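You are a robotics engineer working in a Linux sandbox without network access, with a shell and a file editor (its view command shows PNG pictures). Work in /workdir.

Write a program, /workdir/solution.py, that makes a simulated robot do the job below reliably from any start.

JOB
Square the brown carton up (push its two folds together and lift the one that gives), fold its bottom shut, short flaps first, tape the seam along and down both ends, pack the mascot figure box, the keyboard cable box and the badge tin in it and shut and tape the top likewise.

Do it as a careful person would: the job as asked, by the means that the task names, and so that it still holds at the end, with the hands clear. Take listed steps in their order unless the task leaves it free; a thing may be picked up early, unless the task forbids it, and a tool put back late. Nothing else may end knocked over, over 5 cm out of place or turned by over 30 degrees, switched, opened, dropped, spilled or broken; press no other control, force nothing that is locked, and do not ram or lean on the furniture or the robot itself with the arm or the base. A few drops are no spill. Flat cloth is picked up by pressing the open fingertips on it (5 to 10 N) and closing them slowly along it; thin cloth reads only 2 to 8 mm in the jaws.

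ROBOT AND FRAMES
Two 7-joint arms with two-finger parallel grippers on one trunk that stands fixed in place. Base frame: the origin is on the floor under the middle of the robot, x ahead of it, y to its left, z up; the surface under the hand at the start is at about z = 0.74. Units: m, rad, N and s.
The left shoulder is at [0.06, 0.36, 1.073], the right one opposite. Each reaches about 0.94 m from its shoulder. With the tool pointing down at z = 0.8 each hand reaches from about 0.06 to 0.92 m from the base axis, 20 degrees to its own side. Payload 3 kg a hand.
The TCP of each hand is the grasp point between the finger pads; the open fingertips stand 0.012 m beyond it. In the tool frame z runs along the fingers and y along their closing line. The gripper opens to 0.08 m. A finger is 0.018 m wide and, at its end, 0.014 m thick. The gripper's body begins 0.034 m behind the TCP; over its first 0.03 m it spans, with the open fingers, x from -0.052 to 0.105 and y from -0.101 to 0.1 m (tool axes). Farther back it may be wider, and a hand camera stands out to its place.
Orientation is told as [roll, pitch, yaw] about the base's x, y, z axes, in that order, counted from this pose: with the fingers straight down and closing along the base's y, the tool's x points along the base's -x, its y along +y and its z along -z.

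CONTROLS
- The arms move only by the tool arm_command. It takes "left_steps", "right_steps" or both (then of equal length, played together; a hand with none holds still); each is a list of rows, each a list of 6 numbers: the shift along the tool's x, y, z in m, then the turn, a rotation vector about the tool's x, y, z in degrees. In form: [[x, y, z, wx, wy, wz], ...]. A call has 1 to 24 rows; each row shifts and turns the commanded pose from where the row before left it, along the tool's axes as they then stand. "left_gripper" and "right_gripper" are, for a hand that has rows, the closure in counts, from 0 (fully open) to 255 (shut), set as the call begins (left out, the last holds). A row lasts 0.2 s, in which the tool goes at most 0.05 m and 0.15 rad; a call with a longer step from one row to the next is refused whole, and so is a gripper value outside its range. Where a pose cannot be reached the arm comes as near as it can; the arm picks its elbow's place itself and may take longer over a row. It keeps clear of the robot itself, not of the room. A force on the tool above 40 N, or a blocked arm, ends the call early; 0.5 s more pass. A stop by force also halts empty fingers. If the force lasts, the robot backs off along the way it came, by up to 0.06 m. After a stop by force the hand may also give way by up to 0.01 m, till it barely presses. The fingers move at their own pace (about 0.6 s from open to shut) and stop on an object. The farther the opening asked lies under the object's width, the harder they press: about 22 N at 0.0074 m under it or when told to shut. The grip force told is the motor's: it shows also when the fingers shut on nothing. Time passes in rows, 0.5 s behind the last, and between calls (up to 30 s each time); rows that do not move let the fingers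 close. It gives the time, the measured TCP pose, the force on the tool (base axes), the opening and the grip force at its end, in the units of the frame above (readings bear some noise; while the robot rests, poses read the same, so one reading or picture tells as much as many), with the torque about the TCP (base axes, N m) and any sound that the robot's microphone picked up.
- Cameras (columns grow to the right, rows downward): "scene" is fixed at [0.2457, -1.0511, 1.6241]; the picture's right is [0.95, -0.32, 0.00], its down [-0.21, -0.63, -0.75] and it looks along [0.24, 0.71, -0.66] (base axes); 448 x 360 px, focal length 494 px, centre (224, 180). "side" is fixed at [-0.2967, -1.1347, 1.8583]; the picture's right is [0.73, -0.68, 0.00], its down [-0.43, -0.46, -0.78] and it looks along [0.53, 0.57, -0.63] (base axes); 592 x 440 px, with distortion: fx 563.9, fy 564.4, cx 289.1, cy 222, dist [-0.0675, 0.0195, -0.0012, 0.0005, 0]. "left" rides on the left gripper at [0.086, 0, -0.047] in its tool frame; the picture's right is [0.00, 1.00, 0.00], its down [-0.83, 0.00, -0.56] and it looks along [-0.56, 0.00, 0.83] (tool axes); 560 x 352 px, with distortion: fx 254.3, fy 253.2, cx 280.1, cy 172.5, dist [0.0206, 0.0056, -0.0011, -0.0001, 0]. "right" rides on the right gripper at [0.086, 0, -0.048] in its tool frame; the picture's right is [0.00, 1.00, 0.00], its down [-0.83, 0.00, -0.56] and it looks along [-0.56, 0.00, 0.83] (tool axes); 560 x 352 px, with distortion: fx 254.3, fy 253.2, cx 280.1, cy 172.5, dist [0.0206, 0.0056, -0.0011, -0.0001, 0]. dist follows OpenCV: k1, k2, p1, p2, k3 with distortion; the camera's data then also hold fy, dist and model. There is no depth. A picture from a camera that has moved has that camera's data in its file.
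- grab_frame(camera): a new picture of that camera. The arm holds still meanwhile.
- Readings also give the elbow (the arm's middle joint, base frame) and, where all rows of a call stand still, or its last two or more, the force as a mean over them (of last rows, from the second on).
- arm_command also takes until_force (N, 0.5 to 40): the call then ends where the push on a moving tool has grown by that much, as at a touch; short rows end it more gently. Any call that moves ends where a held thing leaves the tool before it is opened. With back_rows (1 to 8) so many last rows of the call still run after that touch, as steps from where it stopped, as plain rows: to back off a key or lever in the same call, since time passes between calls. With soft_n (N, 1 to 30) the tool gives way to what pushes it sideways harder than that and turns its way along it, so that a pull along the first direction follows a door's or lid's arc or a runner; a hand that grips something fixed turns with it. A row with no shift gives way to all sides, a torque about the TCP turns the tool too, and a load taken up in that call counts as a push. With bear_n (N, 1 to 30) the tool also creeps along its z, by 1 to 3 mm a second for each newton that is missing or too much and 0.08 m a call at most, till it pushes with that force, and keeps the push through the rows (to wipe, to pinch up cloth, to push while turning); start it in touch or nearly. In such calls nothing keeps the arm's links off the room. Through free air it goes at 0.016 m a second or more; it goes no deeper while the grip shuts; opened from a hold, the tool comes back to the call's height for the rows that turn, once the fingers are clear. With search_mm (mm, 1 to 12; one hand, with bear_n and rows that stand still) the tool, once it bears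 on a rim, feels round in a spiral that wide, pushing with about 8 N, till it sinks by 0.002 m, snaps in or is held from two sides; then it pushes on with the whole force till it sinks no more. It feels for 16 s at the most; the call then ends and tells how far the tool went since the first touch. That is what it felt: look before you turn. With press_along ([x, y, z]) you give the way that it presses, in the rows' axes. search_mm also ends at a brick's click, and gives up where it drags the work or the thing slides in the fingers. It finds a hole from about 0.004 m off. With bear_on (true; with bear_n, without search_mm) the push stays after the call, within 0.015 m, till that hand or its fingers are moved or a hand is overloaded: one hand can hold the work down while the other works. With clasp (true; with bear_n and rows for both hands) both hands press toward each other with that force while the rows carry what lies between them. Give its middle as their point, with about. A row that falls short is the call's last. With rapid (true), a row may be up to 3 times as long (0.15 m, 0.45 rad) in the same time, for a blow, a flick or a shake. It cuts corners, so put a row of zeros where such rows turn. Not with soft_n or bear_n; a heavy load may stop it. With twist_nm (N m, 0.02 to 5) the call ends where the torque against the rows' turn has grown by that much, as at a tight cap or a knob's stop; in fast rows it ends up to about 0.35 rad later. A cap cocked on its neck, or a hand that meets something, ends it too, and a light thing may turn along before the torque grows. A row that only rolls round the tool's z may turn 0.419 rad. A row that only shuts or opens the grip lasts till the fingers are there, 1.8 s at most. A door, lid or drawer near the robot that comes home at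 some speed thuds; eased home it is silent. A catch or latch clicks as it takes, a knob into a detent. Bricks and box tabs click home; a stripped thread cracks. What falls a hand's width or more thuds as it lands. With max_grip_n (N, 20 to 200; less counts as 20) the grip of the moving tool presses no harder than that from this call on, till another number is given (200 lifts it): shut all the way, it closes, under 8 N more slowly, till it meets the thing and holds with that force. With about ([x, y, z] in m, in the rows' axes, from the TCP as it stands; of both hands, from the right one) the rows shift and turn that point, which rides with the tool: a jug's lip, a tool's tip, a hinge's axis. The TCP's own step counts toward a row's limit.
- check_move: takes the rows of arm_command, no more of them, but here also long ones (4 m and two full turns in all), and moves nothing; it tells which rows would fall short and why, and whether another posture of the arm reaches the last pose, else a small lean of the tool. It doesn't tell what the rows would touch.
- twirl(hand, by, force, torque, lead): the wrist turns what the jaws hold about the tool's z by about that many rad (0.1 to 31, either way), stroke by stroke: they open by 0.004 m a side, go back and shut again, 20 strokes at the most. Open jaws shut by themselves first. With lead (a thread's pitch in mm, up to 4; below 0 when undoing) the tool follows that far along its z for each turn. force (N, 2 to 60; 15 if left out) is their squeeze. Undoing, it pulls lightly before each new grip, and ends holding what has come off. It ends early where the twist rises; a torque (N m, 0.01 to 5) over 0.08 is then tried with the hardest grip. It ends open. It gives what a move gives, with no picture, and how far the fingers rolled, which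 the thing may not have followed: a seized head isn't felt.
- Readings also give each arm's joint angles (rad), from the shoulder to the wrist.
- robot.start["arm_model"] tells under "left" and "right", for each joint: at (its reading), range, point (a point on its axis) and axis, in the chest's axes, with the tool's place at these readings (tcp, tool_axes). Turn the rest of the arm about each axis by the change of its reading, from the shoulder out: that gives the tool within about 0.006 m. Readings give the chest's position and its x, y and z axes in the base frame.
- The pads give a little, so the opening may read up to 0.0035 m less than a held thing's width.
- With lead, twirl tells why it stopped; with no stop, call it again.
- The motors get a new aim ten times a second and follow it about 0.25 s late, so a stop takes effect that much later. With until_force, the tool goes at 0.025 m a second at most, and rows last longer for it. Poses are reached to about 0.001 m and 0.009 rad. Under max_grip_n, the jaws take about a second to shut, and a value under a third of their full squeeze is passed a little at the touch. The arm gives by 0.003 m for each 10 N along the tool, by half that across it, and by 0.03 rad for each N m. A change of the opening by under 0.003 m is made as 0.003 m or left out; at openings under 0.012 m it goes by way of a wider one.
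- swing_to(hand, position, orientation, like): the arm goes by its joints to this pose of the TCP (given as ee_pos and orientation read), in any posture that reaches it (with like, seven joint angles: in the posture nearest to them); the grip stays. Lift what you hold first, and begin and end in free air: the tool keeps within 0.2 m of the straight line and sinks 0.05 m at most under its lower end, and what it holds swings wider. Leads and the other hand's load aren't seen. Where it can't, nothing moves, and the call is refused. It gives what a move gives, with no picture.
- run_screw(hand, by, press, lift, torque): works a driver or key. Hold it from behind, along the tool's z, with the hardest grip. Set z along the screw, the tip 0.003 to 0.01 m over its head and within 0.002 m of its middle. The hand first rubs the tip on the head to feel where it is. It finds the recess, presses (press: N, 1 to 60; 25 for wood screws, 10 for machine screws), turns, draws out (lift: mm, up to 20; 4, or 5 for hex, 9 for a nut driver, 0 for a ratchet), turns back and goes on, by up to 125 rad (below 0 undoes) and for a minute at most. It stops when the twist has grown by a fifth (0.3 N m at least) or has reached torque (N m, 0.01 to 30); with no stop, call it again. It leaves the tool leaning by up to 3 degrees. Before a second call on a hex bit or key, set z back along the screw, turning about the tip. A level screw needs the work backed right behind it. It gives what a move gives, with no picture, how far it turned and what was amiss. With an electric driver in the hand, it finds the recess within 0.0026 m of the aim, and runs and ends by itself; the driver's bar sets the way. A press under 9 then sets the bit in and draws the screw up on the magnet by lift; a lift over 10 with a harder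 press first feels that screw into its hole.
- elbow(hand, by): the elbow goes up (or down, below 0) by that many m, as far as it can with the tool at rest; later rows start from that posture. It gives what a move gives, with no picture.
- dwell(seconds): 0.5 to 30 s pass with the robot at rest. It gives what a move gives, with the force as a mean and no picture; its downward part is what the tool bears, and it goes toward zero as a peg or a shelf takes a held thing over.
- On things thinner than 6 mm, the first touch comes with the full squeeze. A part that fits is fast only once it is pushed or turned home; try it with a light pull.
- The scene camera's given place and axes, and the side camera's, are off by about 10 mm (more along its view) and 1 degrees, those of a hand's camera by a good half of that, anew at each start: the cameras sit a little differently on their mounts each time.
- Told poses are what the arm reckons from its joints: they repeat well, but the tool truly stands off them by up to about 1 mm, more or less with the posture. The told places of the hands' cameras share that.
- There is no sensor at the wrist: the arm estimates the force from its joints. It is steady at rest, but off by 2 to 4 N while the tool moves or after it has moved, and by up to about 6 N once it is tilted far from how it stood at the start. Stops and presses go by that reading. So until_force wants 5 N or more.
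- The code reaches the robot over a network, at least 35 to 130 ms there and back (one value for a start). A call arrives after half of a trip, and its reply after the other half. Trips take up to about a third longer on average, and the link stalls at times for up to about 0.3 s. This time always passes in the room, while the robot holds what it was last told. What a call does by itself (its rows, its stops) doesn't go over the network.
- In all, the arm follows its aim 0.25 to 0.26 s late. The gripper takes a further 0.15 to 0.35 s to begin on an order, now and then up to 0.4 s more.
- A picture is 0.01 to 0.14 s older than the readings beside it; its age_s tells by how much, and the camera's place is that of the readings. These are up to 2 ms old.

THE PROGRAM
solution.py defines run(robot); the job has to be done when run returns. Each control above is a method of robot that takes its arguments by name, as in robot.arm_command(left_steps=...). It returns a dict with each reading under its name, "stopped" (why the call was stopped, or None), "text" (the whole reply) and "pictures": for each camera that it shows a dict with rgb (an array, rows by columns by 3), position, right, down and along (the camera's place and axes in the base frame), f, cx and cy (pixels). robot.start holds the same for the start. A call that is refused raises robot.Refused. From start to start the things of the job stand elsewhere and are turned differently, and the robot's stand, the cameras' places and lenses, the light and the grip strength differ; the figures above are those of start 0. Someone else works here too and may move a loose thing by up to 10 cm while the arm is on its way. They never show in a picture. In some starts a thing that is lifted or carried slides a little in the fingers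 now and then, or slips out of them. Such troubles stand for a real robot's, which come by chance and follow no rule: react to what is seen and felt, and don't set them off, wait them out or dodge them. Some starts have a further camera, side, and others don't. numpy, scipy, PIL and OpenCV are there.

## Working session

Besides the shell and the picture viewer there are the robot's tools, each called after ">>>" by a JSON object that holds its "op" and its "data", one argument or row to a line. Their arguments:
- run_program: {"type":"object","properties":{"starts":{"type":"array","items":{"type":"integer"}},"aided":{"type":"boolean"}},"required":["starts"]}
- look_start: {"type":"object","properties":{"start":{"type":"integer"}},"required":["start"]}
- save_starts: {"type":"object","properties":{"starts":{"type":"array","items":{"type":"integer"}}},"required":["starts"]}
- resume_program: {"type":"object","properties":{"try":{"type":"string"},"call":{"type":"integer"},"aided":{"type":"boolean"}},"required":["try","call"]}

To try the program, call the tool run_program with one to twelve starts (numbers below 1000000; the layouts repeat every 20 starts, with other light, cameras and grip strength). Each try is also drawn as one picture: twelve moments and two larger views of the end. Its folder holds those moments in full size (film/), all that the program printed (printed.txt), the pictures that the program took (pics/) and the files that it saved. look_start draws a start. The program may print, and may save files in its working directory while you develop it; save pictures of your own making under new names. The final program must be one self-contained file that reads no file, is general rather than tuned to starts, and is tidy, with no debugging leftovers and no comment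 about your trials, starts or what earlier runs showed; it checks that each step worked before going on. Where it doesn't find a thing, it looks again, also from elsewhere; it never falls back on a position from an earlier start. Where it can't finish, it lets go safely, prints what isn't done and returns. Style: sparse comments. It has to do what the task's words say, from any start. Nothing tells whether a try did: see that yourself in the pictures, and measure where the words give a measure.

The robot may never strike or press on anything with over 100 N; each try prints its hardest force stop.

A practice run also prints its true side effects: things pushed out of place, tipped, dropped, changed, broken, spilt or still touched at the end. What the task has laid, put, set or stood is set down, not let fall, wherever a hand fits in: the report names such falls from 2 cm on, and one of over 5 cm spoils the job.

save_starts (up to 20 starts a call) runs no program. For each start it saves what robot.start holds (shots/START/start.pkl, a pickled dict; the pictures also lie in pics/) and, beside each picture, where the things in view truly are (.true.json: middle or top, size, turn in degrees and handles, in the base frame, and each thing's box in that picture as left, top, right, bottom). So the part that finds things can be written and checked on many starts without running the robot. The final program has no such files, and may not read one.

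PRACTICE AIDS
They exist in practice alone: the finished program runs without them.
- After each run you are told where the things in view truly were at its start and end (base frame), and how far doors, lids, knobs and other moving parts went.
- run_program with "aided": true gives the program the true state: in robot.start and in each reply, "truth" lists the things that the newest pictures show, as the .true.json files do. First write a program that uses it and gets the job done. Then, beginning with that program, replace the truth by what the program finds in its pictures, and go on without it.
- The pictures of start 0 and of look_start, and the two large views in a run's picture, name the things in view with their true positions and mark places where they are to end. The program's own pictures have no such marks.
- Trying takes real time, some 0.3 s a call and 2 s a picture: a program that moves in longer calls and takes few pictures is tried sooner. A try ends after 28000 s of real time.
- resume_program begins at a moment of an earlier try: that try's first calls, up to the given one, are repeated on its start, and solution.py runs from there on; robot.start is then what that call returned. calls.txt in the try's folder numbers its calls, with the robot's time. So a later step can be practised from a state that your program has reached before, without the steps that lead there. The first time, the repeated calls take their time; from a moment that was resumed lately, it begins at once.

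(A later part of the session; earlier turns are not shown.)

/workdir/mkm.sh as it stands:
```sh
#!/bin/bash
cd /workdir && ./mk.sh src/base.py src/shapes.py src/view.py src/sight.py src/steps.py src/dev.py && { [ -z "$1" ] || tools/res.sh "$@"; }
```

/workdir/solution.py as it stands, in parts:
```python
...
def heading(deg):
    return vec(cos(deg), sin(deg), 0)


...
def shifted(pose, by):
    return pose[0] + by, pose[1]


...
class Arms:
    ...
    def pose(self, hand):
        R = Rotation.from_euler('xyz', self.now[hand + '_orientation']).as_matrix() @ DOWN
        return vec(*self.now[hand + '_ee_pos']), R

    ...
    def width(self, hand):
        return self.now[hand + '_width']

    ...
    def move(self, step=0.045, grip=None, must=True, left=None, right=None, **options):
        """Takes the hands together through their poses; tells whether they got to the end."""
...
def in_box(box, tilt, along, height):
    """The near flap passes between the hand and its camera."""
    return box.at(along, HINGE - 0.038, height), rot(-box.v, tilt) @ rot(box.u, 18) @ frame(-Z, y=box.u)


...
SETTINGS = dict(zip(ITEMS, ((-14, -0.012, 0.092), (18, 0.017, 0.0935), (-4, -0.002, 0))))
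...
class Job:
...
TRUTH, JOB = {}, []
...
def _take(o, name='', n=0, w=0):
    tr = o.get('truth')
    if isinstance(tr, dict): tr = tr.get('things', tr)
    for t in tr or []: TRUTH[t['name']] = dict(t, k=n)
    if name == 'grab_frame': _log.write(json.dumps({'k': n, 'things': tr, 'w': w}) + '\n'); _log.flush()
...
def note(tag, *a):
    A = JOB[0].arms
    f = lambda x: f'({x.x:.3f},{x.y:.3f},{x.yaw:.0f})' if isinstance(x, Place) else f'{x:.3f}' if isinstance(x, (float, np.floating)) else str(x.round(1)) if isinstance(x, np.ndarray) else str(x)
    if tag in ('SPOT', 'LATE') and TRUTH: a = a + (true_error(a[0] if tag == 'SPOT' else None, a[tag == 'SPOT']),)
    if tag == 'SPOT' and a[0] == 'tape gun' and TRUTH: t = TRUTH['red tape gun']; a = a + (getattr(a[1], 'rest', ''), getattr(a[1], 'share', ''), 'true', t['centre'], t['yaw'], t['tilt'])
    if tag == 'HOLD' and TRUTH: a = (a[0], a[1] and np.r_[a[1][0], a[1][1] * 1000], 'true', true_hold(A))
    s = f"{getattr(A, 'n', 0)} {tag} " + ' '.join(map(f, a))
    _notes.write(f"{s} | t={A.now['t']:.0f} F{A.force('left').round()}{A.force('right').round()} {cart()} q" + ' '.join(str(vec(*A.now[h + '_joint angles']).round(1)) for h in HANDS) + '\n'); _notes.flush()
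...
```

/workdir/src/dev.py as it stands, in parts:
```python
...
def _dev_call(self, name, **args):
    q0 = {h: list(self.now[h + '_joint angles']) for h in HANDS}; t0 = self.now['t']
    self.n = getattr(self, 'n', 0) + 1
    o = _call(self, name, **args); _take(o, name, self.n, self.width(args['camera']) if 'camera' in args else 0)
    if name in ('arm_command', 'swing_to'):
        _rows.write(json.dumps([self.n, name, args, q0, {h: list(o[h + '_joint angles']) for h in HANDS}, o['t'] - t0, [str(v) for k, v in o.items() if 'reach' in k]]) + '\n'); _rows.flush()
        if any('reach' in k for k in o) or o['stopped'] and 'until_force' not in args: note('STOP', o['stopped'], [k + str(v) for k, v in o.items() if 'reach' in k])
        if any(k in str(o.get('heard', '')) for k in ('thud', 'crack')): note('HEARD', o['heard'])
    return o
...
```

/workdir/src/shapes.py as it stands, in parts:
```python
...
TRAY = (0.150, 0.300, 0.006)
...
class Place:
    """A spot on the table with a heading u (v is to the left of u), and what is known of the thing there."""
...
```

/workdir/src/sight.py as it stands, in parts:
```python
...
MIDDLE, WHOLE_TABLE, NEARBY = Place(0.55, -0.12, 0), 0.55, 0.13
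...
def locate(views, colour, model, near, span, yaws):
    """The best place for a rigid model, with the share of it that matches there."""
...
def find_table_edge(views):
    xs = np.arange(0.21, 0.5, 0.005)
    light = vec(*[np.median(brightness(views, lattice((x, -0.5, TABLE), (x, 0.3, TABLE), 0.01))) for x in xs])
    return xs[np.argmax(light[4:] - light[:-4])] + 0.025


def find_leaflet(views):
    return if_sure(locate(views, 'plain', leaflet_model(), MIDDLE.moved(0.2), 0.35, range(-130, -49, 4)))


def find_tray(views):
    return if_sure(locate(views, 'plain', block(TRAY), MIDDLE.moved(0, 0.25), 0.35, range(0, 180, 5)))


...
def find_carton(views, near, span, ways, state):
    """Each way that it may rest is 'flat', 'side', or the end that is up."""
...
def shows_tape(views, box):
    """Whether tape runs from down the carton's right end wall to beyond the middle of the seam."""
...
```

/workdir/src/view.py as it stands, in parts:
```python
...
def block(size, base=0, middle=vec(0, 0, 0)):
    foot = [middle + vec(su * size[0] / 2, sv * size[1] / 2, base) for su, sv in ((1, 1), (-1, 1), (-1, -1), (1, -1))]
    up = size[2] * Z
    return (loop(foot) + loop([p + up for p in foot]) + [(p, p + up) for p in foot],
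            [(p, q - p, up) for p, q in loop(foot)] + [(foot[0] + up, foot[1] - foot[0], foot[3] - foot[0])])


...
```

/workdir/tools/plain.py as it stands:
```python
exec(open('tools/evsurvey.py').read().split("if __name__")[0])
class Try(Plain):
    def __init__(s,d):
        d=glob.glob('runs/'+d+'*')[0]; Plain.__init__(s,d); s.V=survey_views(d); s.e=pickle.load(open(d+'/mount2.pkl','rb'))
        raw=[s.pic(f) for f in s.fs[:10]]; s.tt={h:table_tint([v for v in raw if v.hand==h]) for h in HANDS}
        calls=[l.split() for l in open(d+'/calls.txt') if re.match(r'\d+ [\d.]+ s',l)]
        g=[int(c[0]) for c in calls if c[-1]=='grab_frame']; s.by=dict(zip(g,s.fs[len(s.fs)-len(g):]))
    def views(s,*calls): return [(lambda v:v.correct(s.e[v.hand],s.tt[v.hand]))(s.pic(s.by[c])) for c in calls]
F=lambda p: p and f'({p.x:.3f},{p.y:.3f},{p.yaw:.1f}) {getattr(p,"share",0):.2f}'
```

View /workdir/v/a.png

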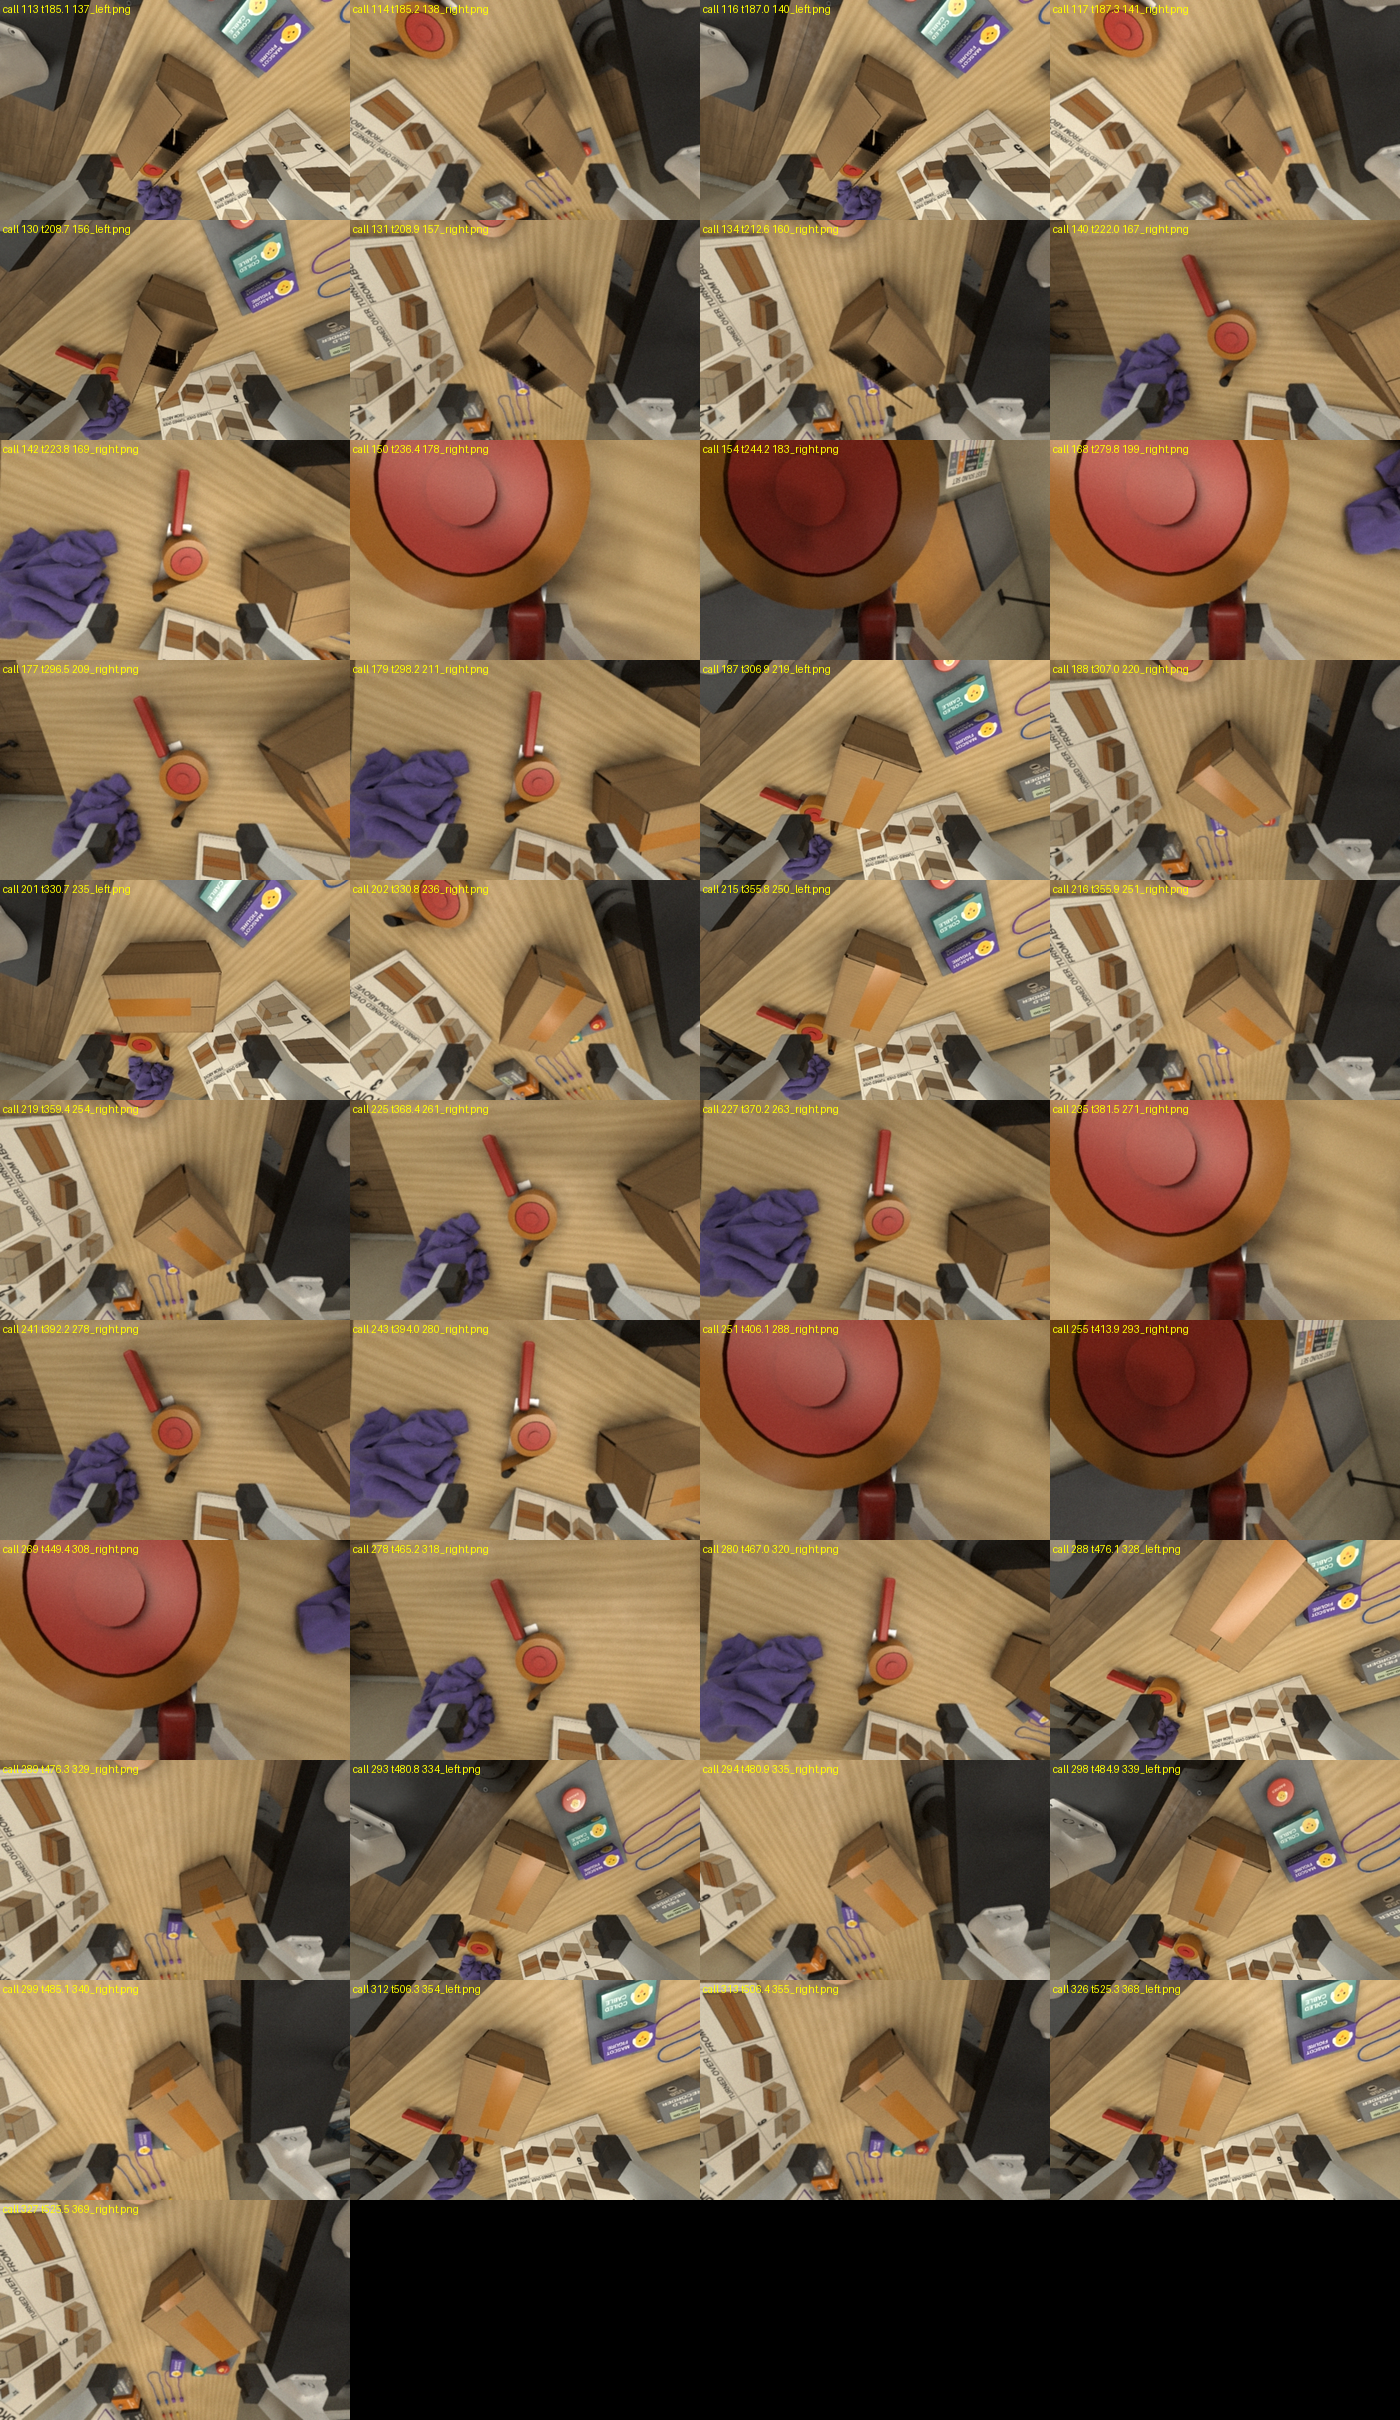

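>>> {"op": "resume_program", "data": {
  "try": "097_start126",
  "call": 344,
  "aided": true
}}

```text
start 126: the program ran to its end; ended at 582 s after 31 calls; force stops 0; side effects: prize figure is still touched; picture: runs/098_start126/film.png
truly, at the start (base frame, m): brown carton middle [0.564, -0.187, 0.742], turned -114.0 degrees; mascot figure box middle [0.735, 0.061, 0.767], turned -90.0 degrees; brown carton inside top [0.523, -0.169, 0.818], turned -114.0 degrees; keyboard cable box middle [0.64, 0.068, 0.762], turned -94.0 degrees; badge tin middle [0.545, 0.075, 0.761], turned -94.0 degrees; purple lead middle [0.705, 0.295, 0.743]; prize board middle [0.64, 0.068, 0.743], turned -94.0 degrees; blue lead middle [0.784, 0.295, 0.743]; brown carton back wall middle [0.502, -0.324, 0.751], turned to 178.0 degrees (shut 90.0, open 0.0); brown carton right wall middle [0.489, -0.351, 0.744], turned to 2.0 degrees (shut 90.0, open 0.0); brown carton back bottom flap middle [0.421, -0.287, 0.751], turned to 0.0 degrees (shut 90.0, open 0.0); brown carton right bottom flap middle [0.412, -0.316, 0.744], turned to -0.0 degrees (shut 90.0, open 0.0); brown carton back top flap middle [0.583, -0.36, 0.751], turned to 0.0 degrees (shut 90.0, open 0.0); brown carton right top flap middle [0.567, -0.386, 0.744], turned to -0.0 degrees (shut 90.0, open 0.0); field recorder middle [0.93, 0.185, 0.77], turned -90.0 degrees; purple plug middle [0.684, 0.434, 0.745], turned 0.0 degrees
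truly, at the end (base frame, m): brown carton middle [0.444, -0.179, 0.792], turned 88.0 degrees; mascot figure box middle [0.509, -0.203, 0.812], turned -13.0 degrees; brown carton inside top [0.521, -0.182, 0.748], turned 88.0 degrees; keyboard cable box middle [0.64, 0.068, 0.762], turned -94.0 degrees; badge tin middle [0.545, 0.075, 0.761], turned -94.0 degrees; brown carton front top flap middle [0.444, -0.179, 0.881], turned to 0.0 degrees (shut 90.0, open 0.0); brown carton left top flap middle [0.518, -0.288, 0.877], turned to 0.0 degrees (shut 90.0, open 0.0); brown carton front bottom flap middle [0.482, -0.18, 0.742], turned to 90.2 degrees (shut 90.0, open 0.0); brown carton left wall middle [0.518, -0.288, 0.792], turned to 89.9 degrees (shut 90.0, open 0.0); brown carton back top flap middle [0.598, -0.184, 0.881], turned to -0.4 degrees (shut 90.0, open 0.0); brown carton left bottom flap middle [0.519, -0.25, 0.746], turned to 89.9 degrees (shut 90.0, open 0.0); brown carton right top flap middle [0.524, -0.075, 0.877], turned to -0.0 degrees (shut 90.0, open 0.0); brown carton back wall middle [0.598, -0.184, 0.792], turned to 90.1 degrees (shut 90.0, open 0.0); brown carton back bottom flap middle [0.559, -0.183, 0.742], turned to 90.1 degrees (shut 90.0, open 0.0); brown carton right wall middle [0.524, -0.075, 0.792], turned to 89.9 degrees (shut 90.0, open 0.0); brown carton right bottom flap middle [0.523, -0.113, 0.746], turned to 89.9 degrees (shut 90.0, open 0.0)
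truly, parts that move: brown carton back wall turns from 90 (shut) to 0 (open) degrees: 178 at the start, 45 to 178 on the way, 90.1 at the end; brown carton right wall turns from 90 (shut) to 0 (open) degrees: 2 at the start, 2 to 135 on the way, 89.9 at the end; brown carton back bottom flap turns from 90 (shut) to 0 (open) degrees: 0 at the start, 0 to 90.3 on the way, 90.1 at the end; brown carton right bottom flap turns from 90 (shut) to 0 (open) degrees: -0 at the start, -0 to 122.7 on the way, 89.9 at the end; brown carton back top flap turns from 90 (shut) to 0 (open) degrees: 0 at the start, -0.6 to 1.4 on the way, -0.4 at the end; brown carton right top flap turns from 90 (shut) to 0 (open) degrees: -0 at the start, -0 to -0 on the way, -0 at the end; brown carton front bottom flap turns from 90 (shut) to 0 (open) degrees: 0 at the start, -2.1 to 90.3 on the way, 90.2 at the end; brown carton front top flap turns from 90 (shut) to 0 (open) degrees: 0 at the start, -2.1 to 1.7 on the way, 0 at the end
```

```bash
cd /workdir && awk '$1>=215 && $1<=300' runs/097_start127/calls.txt | tr '\n' ';' | sed 's/ s / /g; s/arm_command/ac/g; s/grab_frame/G/g; s/swing_to/sw/g'; echo; cat > /tmp/a.py <<'P'
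exec(open('tools/plain.py').read())
T=Try('097_start127')
tray=find_tray(T.V)
print('edge',find_table_edge(T.V),'leaflet',F(find_leaflet(T.V)),'tray',F(tray))
b=Place(.5,-.2,123)
ks=sorted(T.by); pairs=[(a,c) for a,c in zip(ks,ks[1:]) if c==a+1 and 180<a<600]
for c in pairs:
    V=T.views(*c); f=find_carton(V,b,NEARBY,('bottom',),'shut'); b=f or b
    t=locate(V,'plain',block(TRAY),tray,.1,range(60,120,5))
    print(c,F(f),'tray',F(t),f and shows_tape(V,f),NOTES[-1][1:],flush=True)
P
timeout 500 python3 /tmp/a.py
```

```text
215 355.8 G;216 355.9 G;217 358.1 sw;218 359.3 ac;219 359.4 G;220 362.0 ac;221 363.2 ac;222 364.6 ac;223 367.3 sw;224 368.3 ac;225 368.4 G;226 370.1 ac;227 370.2 G;228 371.2 ac;229 372.7 sw;230 373.5 ac;231 376.5 sw;232 377.8 ac;233 379.9 ac;234 381.4 ac;235 381.5 G;236 383.5 ac;237 385.1 ac;238 386.9 ac;239 390.6 sw;240 392.1 ac;241 392.2 G;242 393.9 ac;243 394.0 G;244 395.6 ac;245 397.1 sw;246 397.9 ac;247 401.0 sw;248 402.2 ac;249 404.4 ac;250 406.0 ac;251 406.1 G;252 407.6 ac;253 413.0 ac;254 413.8 ac;255 413.9 G;256 421.0 ac;257 423.4 ac;258 425.4 ac;259 430.0 ac;260 431.6 ac;261 434.0 ac;262 436.2 ac;263 438.4 ac;264 439.4 ac;265 441.7 ac;266 443.1 ac;267 448.5 ac;268 449.3 ac;269 449.4 G;270 452.0 ac;271 453.9 ac;272 455.3 ac;273 456.8 ac;274 458.2 ac;275 460.0 ac;276 463.6 sw;277 465.1 ac;278 465.2 G;279 466.9 ac;280 467.0 G;281 468.5 ac;282 470.0 sw;283 470.8 ac;284 471.6 ac;285 473.0 sw;286 474.8 sw;287 476.0 ac;288 476.1 G;289 476.3 G;290 478.3 sw;291 479.9 sw;292 480.7 ac;293 480.8 G;294 480.9 G;295 482.9 sw;296 484.0 sw;297 484.8 ac;298 484.9 G;299 485.1 G;300 487.4 sw;
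edge 0.30000000000000004 leaflet (0.764,-0.275,-95.5) 0.85 tray (0.487,0.036,85.9) 0.89
(187, 188) (0.501,-0.233,123.4) 0.82 tray (0.487,0.038,86.0) 0.60 True (np.float32(0.99601525), np.float32(1.0))
(201, 202) (0.494,-0.203,34.0) 0.86 tray (0.487,0.037,86.0) 0.58 True (np.float32(1.0), np.float32(1.0))
(215, 216) (0.499,-0.212,122.7) 0.83 tray (0.488,0.038,86.0) 0.60 False (np.float32(0.5579834), np.float32(0.0))
(288, 289) (0.407,-0.085,107.9) 0.81 tray (0.474,0.107,72.5) 0.61 False (np.float32(0.23027693), np.float32(1.0))
(293, 294) (0.407,-0.090,108.8) 0.80 tray (0.475,0.104,72.7) 0.63 False (np.float32(0.6663295), np.float32(1.0))
(298, 299) (0.408,-0.090,109.5) 0.75 tray (0.475,0.104,72.7) 0.63 False (np.float32(0.6949201), np.float32(1.0))
(312, 313) None tray (0.474,0.105,72.9) 0.70 None ('plain', np.float64(0.6998501915482384))
(326, 327) (0.469,-0.223,122.8) 0.71 tray (0.474,0.105,73.1) 0.72 False (np.float32(0.69538224), np.float32(0.87247723))
(340, 341) (0.472,-0.229,122.9) 0.80 tray (0.474,0.105,73.0) 0.71 False (np.float32(0.6797834), np.float32(1.0))
(354, 355) (0.472,-0.230,122.7) 0.81 tray (0.474,0.105,72.9) 0.70 False (np.float32(0.6814662), np.float32(1.0))
(368, 369) (0.472,-0.230,122.7) 0.81 tray (0.474,0.105,73.0) 0.70 False (np.float32(0.6835763), np.float32(1.0))
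(382, 383) (0.471,-0.230,122.4) 0.81 tray (0.474,0.105,73.0) 0.70 False (np.float32(0.68264335), np.float32(1.0))
(396, 397) (0.473,-0.229,122.6) 0.80 tray (0.474,0.105,72.9) 0.69 False (np.float32(0.6881801), np.float32(1.0))
(403, 404) (0.473,-0.229,122.3) 0.80 tray (0.474,0.104,73.1) 0.67 False (np.float32(0.6655797), np.float32(1.0))
(417, 418) (0.484,-0.246,122.7) 0.80 tray (0.473,0.105,73.1) 0.70 False (np.float32(0.6750837), np.float32(1.0))
(431, 432) (0.485,-0.245,122.7) 0.81 tray (0.473,0.104,73.2) 0.70 False (np.float32(0.6728167), np.float32(1.0))
(445, 446) (0.485,-0.245,122.7) 0.82 tray (0.474,0.104,73.1) 0.71 False (np.float32(0.6770717), np.float32(1.0))
(459, 460) (0.485,-0.245,122.6) 0.82 tray (0.473,0.104,73.2) 0.70 False (np.float32(0.6789289), np.float32(1.0))
(473, 474) (0.486,-0.245,122.7) 0.80 tray (0.473,0.104,73.1) 0.71 False (np.float32(0.67298234), np.float32(1.0))
(487, 488) (0.491,-0.252,122.6) 0.82 tray (0.474,0.104,73.3) 0.69 False (np.float32(0.6784581), np.float32(1.0))
(501, 502) (0.492,-0.252,122.7) 0.83 tray (0.473,0.104,73.3) 0.69 False (np.float32(0.6739153), np.float32(1.0))
(558, 559) (0.491,-0.252,122.5) 0.82 tray (0.474,0.104,73.1) 0.69 True (np.float32(1.0), np.float32(1.0))
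(572, 573) (0.489,-0.205,32.5) 0.83 tray (0.476,0.104,72.8) 0.62 True (np.float32(1.0), np.float32(1.0))
(586, 587) (0.498,-0.223,122.6) 0.82 tray (0.474,0.104,73.3) 0.67 True (np.float32(1.0), np.float32(1.0))
(589, 590) (0.498,-0.224,122.6) 0.83 tray (0.474,0.104,73.1) 0.66 True (np.float32(1.0), np.float32(0.9984809))
```

```bash
cd /workdir && sed -e 's/ back.*q\[/ q[/' runs/098_start126/notes.txt | cut -c1-260; python3 - <<'P'
from PIL import Image
d='runs/098_start126/'
S=Image.new('RGB',(4*350,4*250))
for i,k in enumerate((0,1,3,7)):
    S.paste(Image.open(f'{d}p{k:02d}_scene.png').resize((311,250)),(i*350,0))
    S.paste(Image.open(f'{d}p{k:02d}_right.png').resize((350,220)),(i*350,255))
    S.paste(Image.open(f'{d}p{k:02d}_left.png').resize((350,220)),(i*350,480))
S.crop((0,0,1400,700)).save('v/b.png')
P
```

```text
344 start [ 719.7  108.3 1008.9] 0.051 [0.72, 0.061, 0.997] -90.000 0 | t=568 F[ 0.  2. -1.][1. 0. 0.] C[0.444, -0.179, 0.792] 88.0 90 q[ 0.3  0.5  0.   1.6  0.5  1.  -1.5] [-0.1 -0.6 -0.   2.5  0.2  1.4 -0.7]
345 above [ 481.  -192.2  971.1] 0.051 [0.508, -0.203, 0.931] -13.000 44 | t=572 F[ 1.  1. -2.][ 2. -0.  1.] C[0.444, -0.179, 0.792] 88.0 90 q[ 0.9  0.6 -0.1  1.5  0.5  1.2  0.5] [-0.1 -0.6 -0.   2.5  0.2  1.4 -0.7]
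346 h0.21 [ 481.7 -192.3  951.4] 0.051 [0.509, -0.202, 0.911] -13.000 44 | t=573 F[ 0.  1. -1.][ 2. -1.  1.] C[0.444, -0.179, 0.792] 88.0 90 q[ 0.9  0.6 -0.1  1.5  0.5  1.1  0.5] [-0.1 -0.6 -0.   2.5  0.2  1.4 -0.7]
347 h0.19 [ 481.4 -192.   931. ] 0.051 [0.508, -0.202, 0.891] -13.000 44 | t=575 F[ 0.  1. -0.][ 2. -0.  1.] C[0.444, -0.179, 0.792] 88.0 90 q[ 0.9  0.6 -0.1  1.5  0.5  1.1  0.5] [-0.1 -0.6 -0.   2.5  0.2  1.4 -0.7]
348 h0.17 [ 481.8 -192.2  911.4] 0.051 [0.509, -0.203, 0.871] -13.000 44 | t=577 F[ 1.  1. -0.][ 2. -0.  1.] C[0.444, -0.179, 0.792] 88.0 90 q[ 0.9  0.7 -0.1  1.5  0.5  1.1  0.5] [-0.1 -0.6 -0.   2.5  0.2  1.4 -0.7]
349 h0.15 [ 481.6 -192.7  891.2] 0.051 [0.509, -0.203, 0.851] -13.000 44 | t=578 F[1. 0. 1.][ 2. -0.  1.] C[0.444, -0.179, 0.792] 88.0 90 q[ 0.9  0.7 -0.1  1.5  0.5  1.   0.5] [-0.1 -0.6 -0.   2.5  0.2  1.4 -0.7]
350 h0.13 [ 481.2 -192.8  871.5] 0.051 [0.509, -0.203, 0.832] -13.000 44 | t=580 F[ 2.  1. -1.][ 2. -0.  1.] C[0.444, -0.179, 0.792] 88.0 90 q[ 0.9  0.7 -0.1  1.5  0.5  1.   0.5] [-0.1 -0.6 -0.   2.5  0.2  1.4 -0.7]
351 h0.11 [ 482.1 -193.2  851.9] 0.051 [0.509, -0.203, 0.812] -13.000 44 | t=582 F[0. 1. 0.][ 2. -0.  1.] C[0.444, -0.179, 0.792] 88.0 90 q[ 0.9  0.8 -0.1  1.5  0.5  1.   0.4] [-0.1 -0.6 -0.   2.5  0.2  1.4 -0.7]
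```

View /workdir/v/b.png

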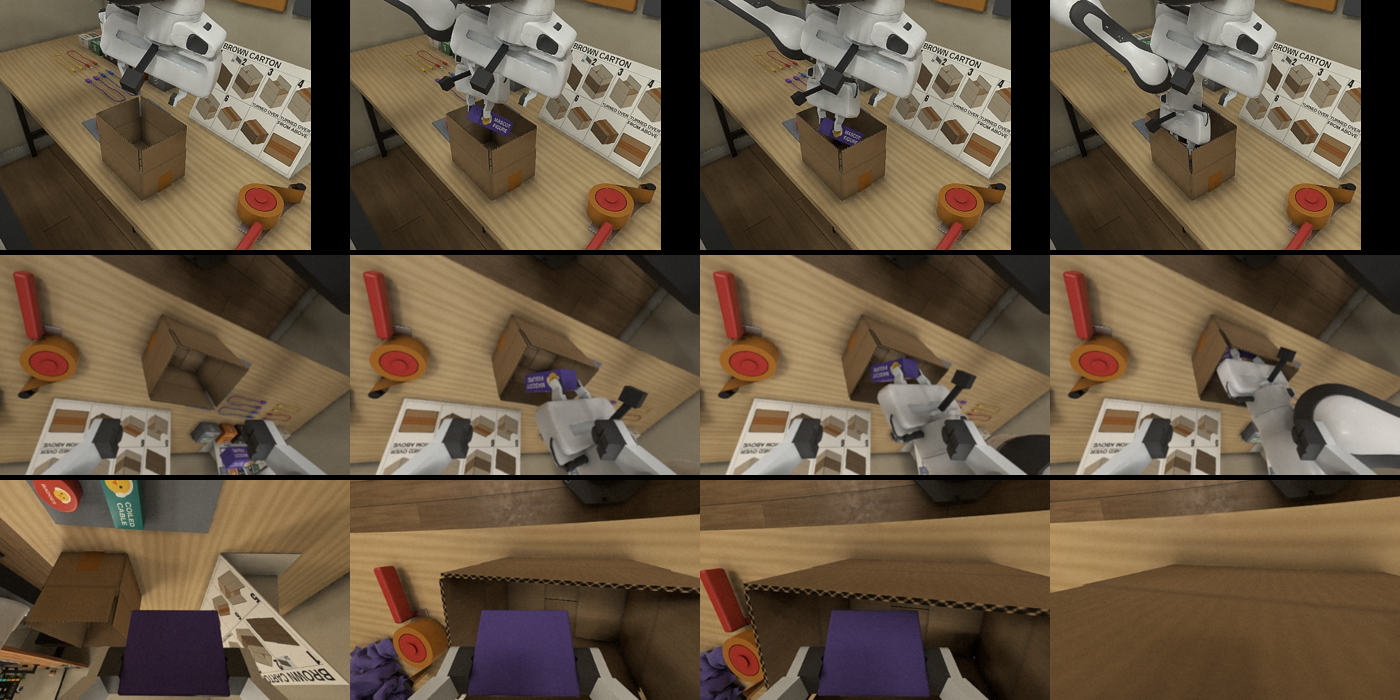

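```bash
cd /workdir && cat > exp/replay2.py <<'P'


def run(robot):
    J = Job(robot); JOB.append(J); A = J.arms; _take(robot.start); SEEN = []
    print({k: v for k, v in robot.start.items() if k not in ('pictures', 'truth', 'arm_model', 'text') and 'joint' not in k and 'chest' not in k and 'elbow' not in k})
    def peek(tag, what):
        for c in ('scene', 'right', 'left'):
            o = robot.grab_frame(camera=c); _take(o); cv2.imwrite(f'p{len(SEEN):02d}_{c}.png', o['pictures'][c]['rgb'][..., ::-1])
        SEEN.append(tag); m = TRUTH.get(what, {})
        note(tag, A.pose('left')[0] * 1000, A.pose('right')[0] * 1000, A.width('left'), A.width('right') * 1000, m.get('centre'), m.get('yaw'), m.get('tilt'))
    if A.now['t'] > 500:
        box = Place(0.520, -0.181, 88.4, up='top'); tilt, along, least = SETTINGS['mascot figure box']
        peek('start', 'mascot figure box')
        for h in (0.21, 0.19, 0.17, 0.15, 0.13, 0.11):
            A.move(0.005, left=in_box(box, tilt, along, h), until_force=7, must=False)
            peek(f'h{h}', 'mascot figure box')
    else:
        u = heading(122.7)
        peek('start', 'red tape gun')
        for _ in range(4):
            A.move(0.004, right=shifted(A.aim['right'], 0.008 * u), must=False)
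            peek('on', 'red tape gun')
P
./mkm.sh && cat exp/replay2.py >> solution.py && python3 -m py_compile solution.py
```

```text
(no output)
```

>>> {"op": "resume_program", "data": {
  "try": "097_start126",
  "call": 345,
  "aided": true
}}

```text
start 126: the program ran to its end; ended at 583 s after 27 calls; force stops 0; side effects: prize figure is still touched; picture: runs/099_start126/film.png
truly, at the start (base frame, m): brown carton middle [0.564, -0.187, 0.742], turned -114.0 degrees; mascot figure box middle [0.735, 0.061, 0.767], turned -90.0 degrees; brown carton inside top [0.523, -0.169, 0.818], turned -114.0 degrees; keyboard cable box middle [0.64, 0.068, 0.762], turned -94.0 degrees; badge tin middle [0.545, 0.075, 0.761], turned -94.0 degrees; purple lead middle [0.705, 0.295, 0.743]; prize board middle [0.64, 0.068, 0.743], turned -94.0 degrees; blue lead middle [0.784, 0.295, 0.743]; brown carton back wall middle [0.502, -0.324, 0.751], turned to 178.0 degrees (shut 90.0, open 0.0); brown carton right wall middle [0.489, -0.351, 0.744], turned to 2.0 degrees (shut 90.0, open 0.0); brown carton back bottom flap middle [0.421, -0.287, 0.751], turned to 0.0 degrees (shut 90.0, open 0.0); brown carton right bottom flap middle [0.412, -0.316, 0.744], turned to -0.0 degrees (shut 90.0, open 0.0); brown carton back top flap middle [0.583, -0.36, 0.751], turned to 0.0 degrees (shut 90.0, open 0.0); brown carton right top flap middle [0.567, -0.386, 0.744], turned to -0.0 degrees (shut 90.0, open 0.0); field recorder middle [0.93, 0.185, 0.77], turned -90.0 degrees; purple plug middle [0.684, 0.434, 0.745], turned 0.0 degrees
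truly, at the end (base frame, m): brown carton middle [0.287, -0.342, 0.002], turned 80.0 degrees; mascot figure box middle [0.509, -0.201, 0.811], turned -13.0 degrees; brown carton inside top [0.331, -0.35, 0.078], turned 80.0 degrees; keyboard cable box middle [0.64, 0.068, 0.762], turned -94.0 degrees; badge tin middle [0.545, 0.075, 0.761], turned -94.0 degrees; prize board middle [0.64, 0.068, 0.743], turned -94.0 degrees; red tape gun middle [0.608, -0.523, 0.769], turned 9.0 degrees; carton leaflet middle [0.913, -0.288, 0.873], turned -91.0 degrees
truly, parts that move: brown carton back wall turns from 90 (shut) to 0 (open) degrees: 178 at the start, 90.1 to 178 on the way, 90.1 at the end; brown carton right wall turns from 90 (shut) to 0 (open) degrees: 2 at the start, 2 to 89.9 on the way, 89.9 at the end; brown carton back bottom flap turns from 90 (shut) to 0 (open) degrees: 0 at the start, 0 to 90.1 on the way, 90.1 at the end; brown carton right bottom flap turns from 90 (shut) to 0 (open) degrees: -0 at the start, -0 to 89.9 on the way, 89.9 at the end; brown carton back top flap turns from 90 (shut) to 0 (open) degrees: 0 at the start, -0.4 to 4.6 on the way, 4.6 at the end; brown carton right top flap turns from 90 (shut) to 0 (open) degrees: -0 at the start, -0 to -0 on the way, -0 at the end; brown carton left top flap turns from 90 (shut) to 0 (open) degrees: 0 at the start, 0 to 0 on the way, 0 at the end; brown carton front top flap turns from 90 (shut) to 0 (open) degrees: 0 at the start, 0 to 0 on the way, 0 at the end
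{'stopped': None, 't': 572.7, 'left_ee_pos': [0.48, -0.1919, 0.9691], 'left_orientation': [-0.26, 0.305, -0.108], 'left_force': [0.0, 1.8, -2.7], 'left_wrist_torque': [-0.23, 0.15, 0.16], 'left_width': 0.0508, 'left_grasp_force': 31.0, 'right_ee_pos': [0.4164, -0.3659, 1.1271], 'right_orientation': [0.274, -0.04, 0.45], 'right_force': [1.7, 0.6, 0.5], 'right_wrist_torque': [-0.05, 0.16, -0.03], 'right_width': 0.08, 'right_grasp_force': 0.0}
```

>>> {"op": "resume_program", "data": {
  "try": "097_start127",
  "call": 260,
  "aided": true
}}

```text
start 127: the program ran to its end; ended at 438 s after 19 calls; force stops 0; side effects: prize carton back bottom is still touched; prize carton front bottom is still touched; prize tape gun is still touched; picture: runs/100_start127/film.png
truly, at the start (base frame, m): brown carton middle [0.511, -0.201, 0.742], turned -78.0 degrees; mascot figure box middle [0.583, 0.029, 0.767], turned -90.0 degrees; brown carton inside top [0.467, -0.21, 0.818], turned -78.0 degrees; keyboard cable box middle [0.488, 0.036, 0.762], turned -94.0 degrees; badge tin middle [0.394, 0.043, 0.761], turned -94.0 degrees; brown carton back bottom flap middle [0.456, -0.366, 0.751], turned to 0.0 degrees (shut 90.0, open 0.0); brown carton right bottom flap middle [0.467, -0.395, 0.744], turned to -0.0 degrees (shut 90.0, open 0.0); brown carton back wall middle [0.543, -0.347, 0.751], turned to 178.0 degrees (shut 90.0, open 0.0); brown carton right wall middle [0.55, -0.377, 0.744], turned to 2.0 degrees (shut 90.0, open 0.0); red tape gun middle [0.525, -0.541, 0.769], turned 18.0 degrees; brown carton back top flap middle [0.63, -0.328, 0.751], turned to 0.0 degrees (shut 90.0, open 0.0); brown carton right top flap middle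 [0.633, -0.358, 0.744], turned to -0.0 degrees (shut 90.0, open 0.0); brown carton front bottom flap middle [0.424, -0.22, 0.742], turned to 0.1 degrees (shut 90.0, open 0.0); prize board middle [0.488, 0.036, 0.743], turned -94.0 degrees; purple lead middle [0.605, 0.245, 0.743]; brown carton left bottom flap middle [0.421, -0.19, 0.748], turned to 0.0 degrees (shut 90.0, open 0.0)
truly, at the end (base frame, m): mascot figure box middle [0.583, 0.029, 0.767], turned -90.0 degrees; brown carton inside top [0.472, -0.168, 0.911], turned 123.0 degrees; keyboard cable box middle [0.488, 0.036, 0.762], turned -94.0 degrees; badge tin middle [0.394, 0.043, 0.761], turned -94.0 degrees; brown carton back bottom flap middle [0.44, -0.189, 0.917], turned to 90.0 degrees (shut 90.0, open 0.0); brown carton front bottom flap middle [0.505, -0.147, 0.917], turned to 90.0 degrees (shut 90.0, open 0.0); brown carton left bottom flap middle [0.51, -0.226, 0.913], turned to 89.7 degrees (shut 90.0, open 0.0); red tape gun middle [0.583, -0.345, 1.04], turned 124.0 degrees; brown carton right bottom flap middle [0.435, -0.111, 0.913], turned to 89.7 degrees (shut 90.0, open 0.0); brown carton back wall middle [0.408, -0.21, 0.866], turned to 90.1 degrees (shut 90.0, open 0.0); brown carton left wall middle [0.531, -0.258, 0.866], turned to 89.9 degrees (shut 90.0, open 0.0); brown carton right wall middle [0.414, -0.079, 0.866], turned to 89.9 degrees (shut 90.0, open 0.0); brown carton back top flap middle [0.408, -0.21, 0.778], turned to 0.4 degrees (shut 90.0, open 0.0); brown carton front top flap middle [0.536, -0.126, 0.778], turned to 0.7 degrees (shut 90.0, open 0.0); brown carton left top flap middle [0.531, -0.258, 0.782], turned to 0.0 degrees (shut 90.0, open 0.0); brown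 carton right top flap middle [0.414, -0.079, 0.782], turned to 0.2 degrees (shut 90.0, open 0.0)
truly, parts that move: brown carton back bottom flap turns from 90 (shut) to 0 (open) degrees: 0 at the start, 0 to 90.3 on the way, 90 at the end; brown carton right bottom flap turns from 90 (shut) to 0 (open) degrees: -0 at the start, -0 to 124.9 on the way, 89.7 at the end; brown carton back wall turns from 90 (shut) to 0 (open) degrees: 178 at the start, 45 to 178 on the way, 90.1 at the end; brown carton right wall turns from 90 (shut) to 0 (open) degrees: 2 at the start, 2 to 135 on the way, 89.9 at the end; brown carton back top flap turns from 90 (shut) to 0 (open) degrees: 0 at the start, -0.7 to 1.2 on the way, 0.4 at the end; brown carton right top flap turns from 90 (shut) to 0 (open) degrees: -0 at the start, -0 to 0.2 on the way, 0.2 at the end; brown carton front bottom flap turns from 90 (shut) to 0 (open) degrees: 0.1 at the start, -2.1 to 90.3 on the way, 90 at the end; brown carton left bottom flap turns from 90 (shut) to 0 (open) degrees: 0 at the start, 0 to 117.3 on the way, 89.7 at the end
{'stopped': None, 't': 431.6, 'left_ee_pos': [0.4753, -0.1755, 0.9325], 'left_orientation': [0.0, -0.234, -1.004], 'left_force': [-0.9, 1.3, -0.4], 'left_wrist_torque': [-0.14, 0.28, -0.32], 'left_width': 0.0448, 'left_grasp_force': 0.4, 'right_ee_pos': [0.5935, -0.374, 1.0824], 'right_orientation': [0.696, -0.988, -0.044], 'right_force': [1.0, -1.9, -1.7], 'right_wrist_torque': [-0.23, -0.27, -0.03], 'right_width': 0.0219, 'right_grasp_force': 37.1, 'heard': 'rip'}
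```

```bash
cd /workdir && for r in 099_start126 100_start127; do sed -e 's/ back.*q\[/ q[/' runs/$r/notes.txt | cut -c1-250 | head -3; done; python3 - <<'P'
from PIL import Image
S=Image.new('RGB',(448+2*560,2*360))
for i,d in enumerate(('runs/099_start126/','runs/100_start127/')):
    S.paste(Image.open(f'{d}p00_scene.png'),(0,i*360)); S.paste(Image.open(f'{d}p00_right.png'),(448,i*360)); S.paste(Image.open(f'{d}p00_left.png'),(1008,i*360))
S.save('v/b.png')
P
ls runs/099_start126/film runs/100_start127/film; grep -n "def on_seam" -A6 src/shapes.py; grep -n "def rolling" -A8 src/shapes.py
```

```text
0 start [ 480.  -191.9  969.1] [ 416.4 -365.9 1127.1] 0.051 80.000 [0.507, -0.202, 0.929] -13.000 44 | t=573 F[ 0.  2. -3.][2. 1. 0.] C[0.332, -0.24, 0.792] 97.0 90 q[ 0.9  0.6 -0.1  1.5  0.5  1.1  0.5] [-0.1 -0.6 -0.   2.5  0.2  1.4 -0.7]
1 h0.21 [ 482.1 -191.2  951.4] [ 416.3 -365.7 1127.2] 0.051 80.000 [0.509, -0.201, 0.911] -13.000 44 | t=574 F[2. 2. 3.][2. 1. 0.] C[0.324, -0.245, 0.791] 99.0 89 q[ 0.9  0.6 -0.1  1.5  0.5  1.1  0.5] [-0.1 -0.6 -0.   2.5  0.2  1.4 -0.7]
2 HEARD thud | t=576 F[2. 1. 2.][ 2.  1. -0.] C[0.281, -0.327, 0.002] 84.0 0 q[ 0.9  0.6 -0.1  1.5  0.5  1.1  0.5] [-0.1 -0.6 -0.   2.5  0.2  1.4 -0.7]
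0 start [ 475.3 -175.5  932.5] [ 593.5 -374.  1082.4] 0.045 21.900 [0.601, -0.372, 1.041] 124.000 89 | t=432 F[-1.  1. -0.][ 1. -2. -2.] C[0.555, -0.154, 0.866] 123.0 90 q[ 0.9  0.4  0.1  1.9  0.   0.6 -0.1] [-0.2 -0.2  0.   2.5  1.6  0.8 -1.7]
1 on [ 475.2 -175.6  932.5] [ 589.  -366.8 1081.6] 0.045 21.900 [0.597, -0.365, 1.04] 124.000 89 | t=433 F[ 1.  1. -1.][ 1. -2. -4.] C[0.555, -0.154, 0.866] 123.0 90 q[ 0.9  0.4  0.1  1.9  0.   0.6 -0.1] [-0.2 -0.2  0.   2.5  1.6  0.8 -1.7]
2 on [ 475.3 -175.5  932.5] [ 584.9 -360.1 1081. ] 0.045 21.900 [0.592, -0.359, 1.04] 125.000 89 | t=434 F[ 0.  0. -1.][ 1. -0. -4.] C[0.555, -0.154, 0.866] 123.0 90 q[ 0.9  0.4  0.1  1.9  0.   0.6 -0.1] [-0.2 -0.2  0.   2.5  1.6  0.8 -1.7]
runs/099_start126/film:
00_568s.png
01_573s.png
02_573s.png
03_574s.png
04_576s.png
05_578s.png
06_578s.png
07_579s.png
08_581s.png
09_583s.png
10_583s.png
11_583s.png

runs/100_start127/film:
00_0s.png
01_36s.png
02_60s.png
03_86s.png
04_111s.png
05_143s.png
06_192s.png
07_243s.png
08_311s.png
09_387s.png
10_433s.png
11_438s.png
120:def on_seam(box, rim, along, height):
121-    return touching(box.at(along, 0, rim + 0.006 + height), Z, lean(box.u, 13))
122-
123-
124-def at_walls(place, half, rim, slant, gap, height=0):
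125-    """Open fingers against two opposite walls, half from the middle along the place's heading."""
126-    return {h: touching(place.at(s * (half + gap), 0, rim - 0.028 + height), s * place.u, lean(s * place.u, slant))
151:def rolling(box, along, height, tilt):
152-    """Pose of the tape gun with its roller over the seam's line and its handle tilted toward the travel."""
153-    R = rot(Z, box.yaw + 90) @ rot(X, tilt) @ rot(Y, 90)
154-    return box.at(along, 0, RIM[box.up] + 0.006 + height) - R @ ROLLER, R
155-
156-
157-def clasp(place, height, roll, left_gap, right_gap):
158-    """Fingertips on both end walls: the left pair turns the carton, the right tip is its pivot."""
159-    point, u = place.at(z=height), place.u
```

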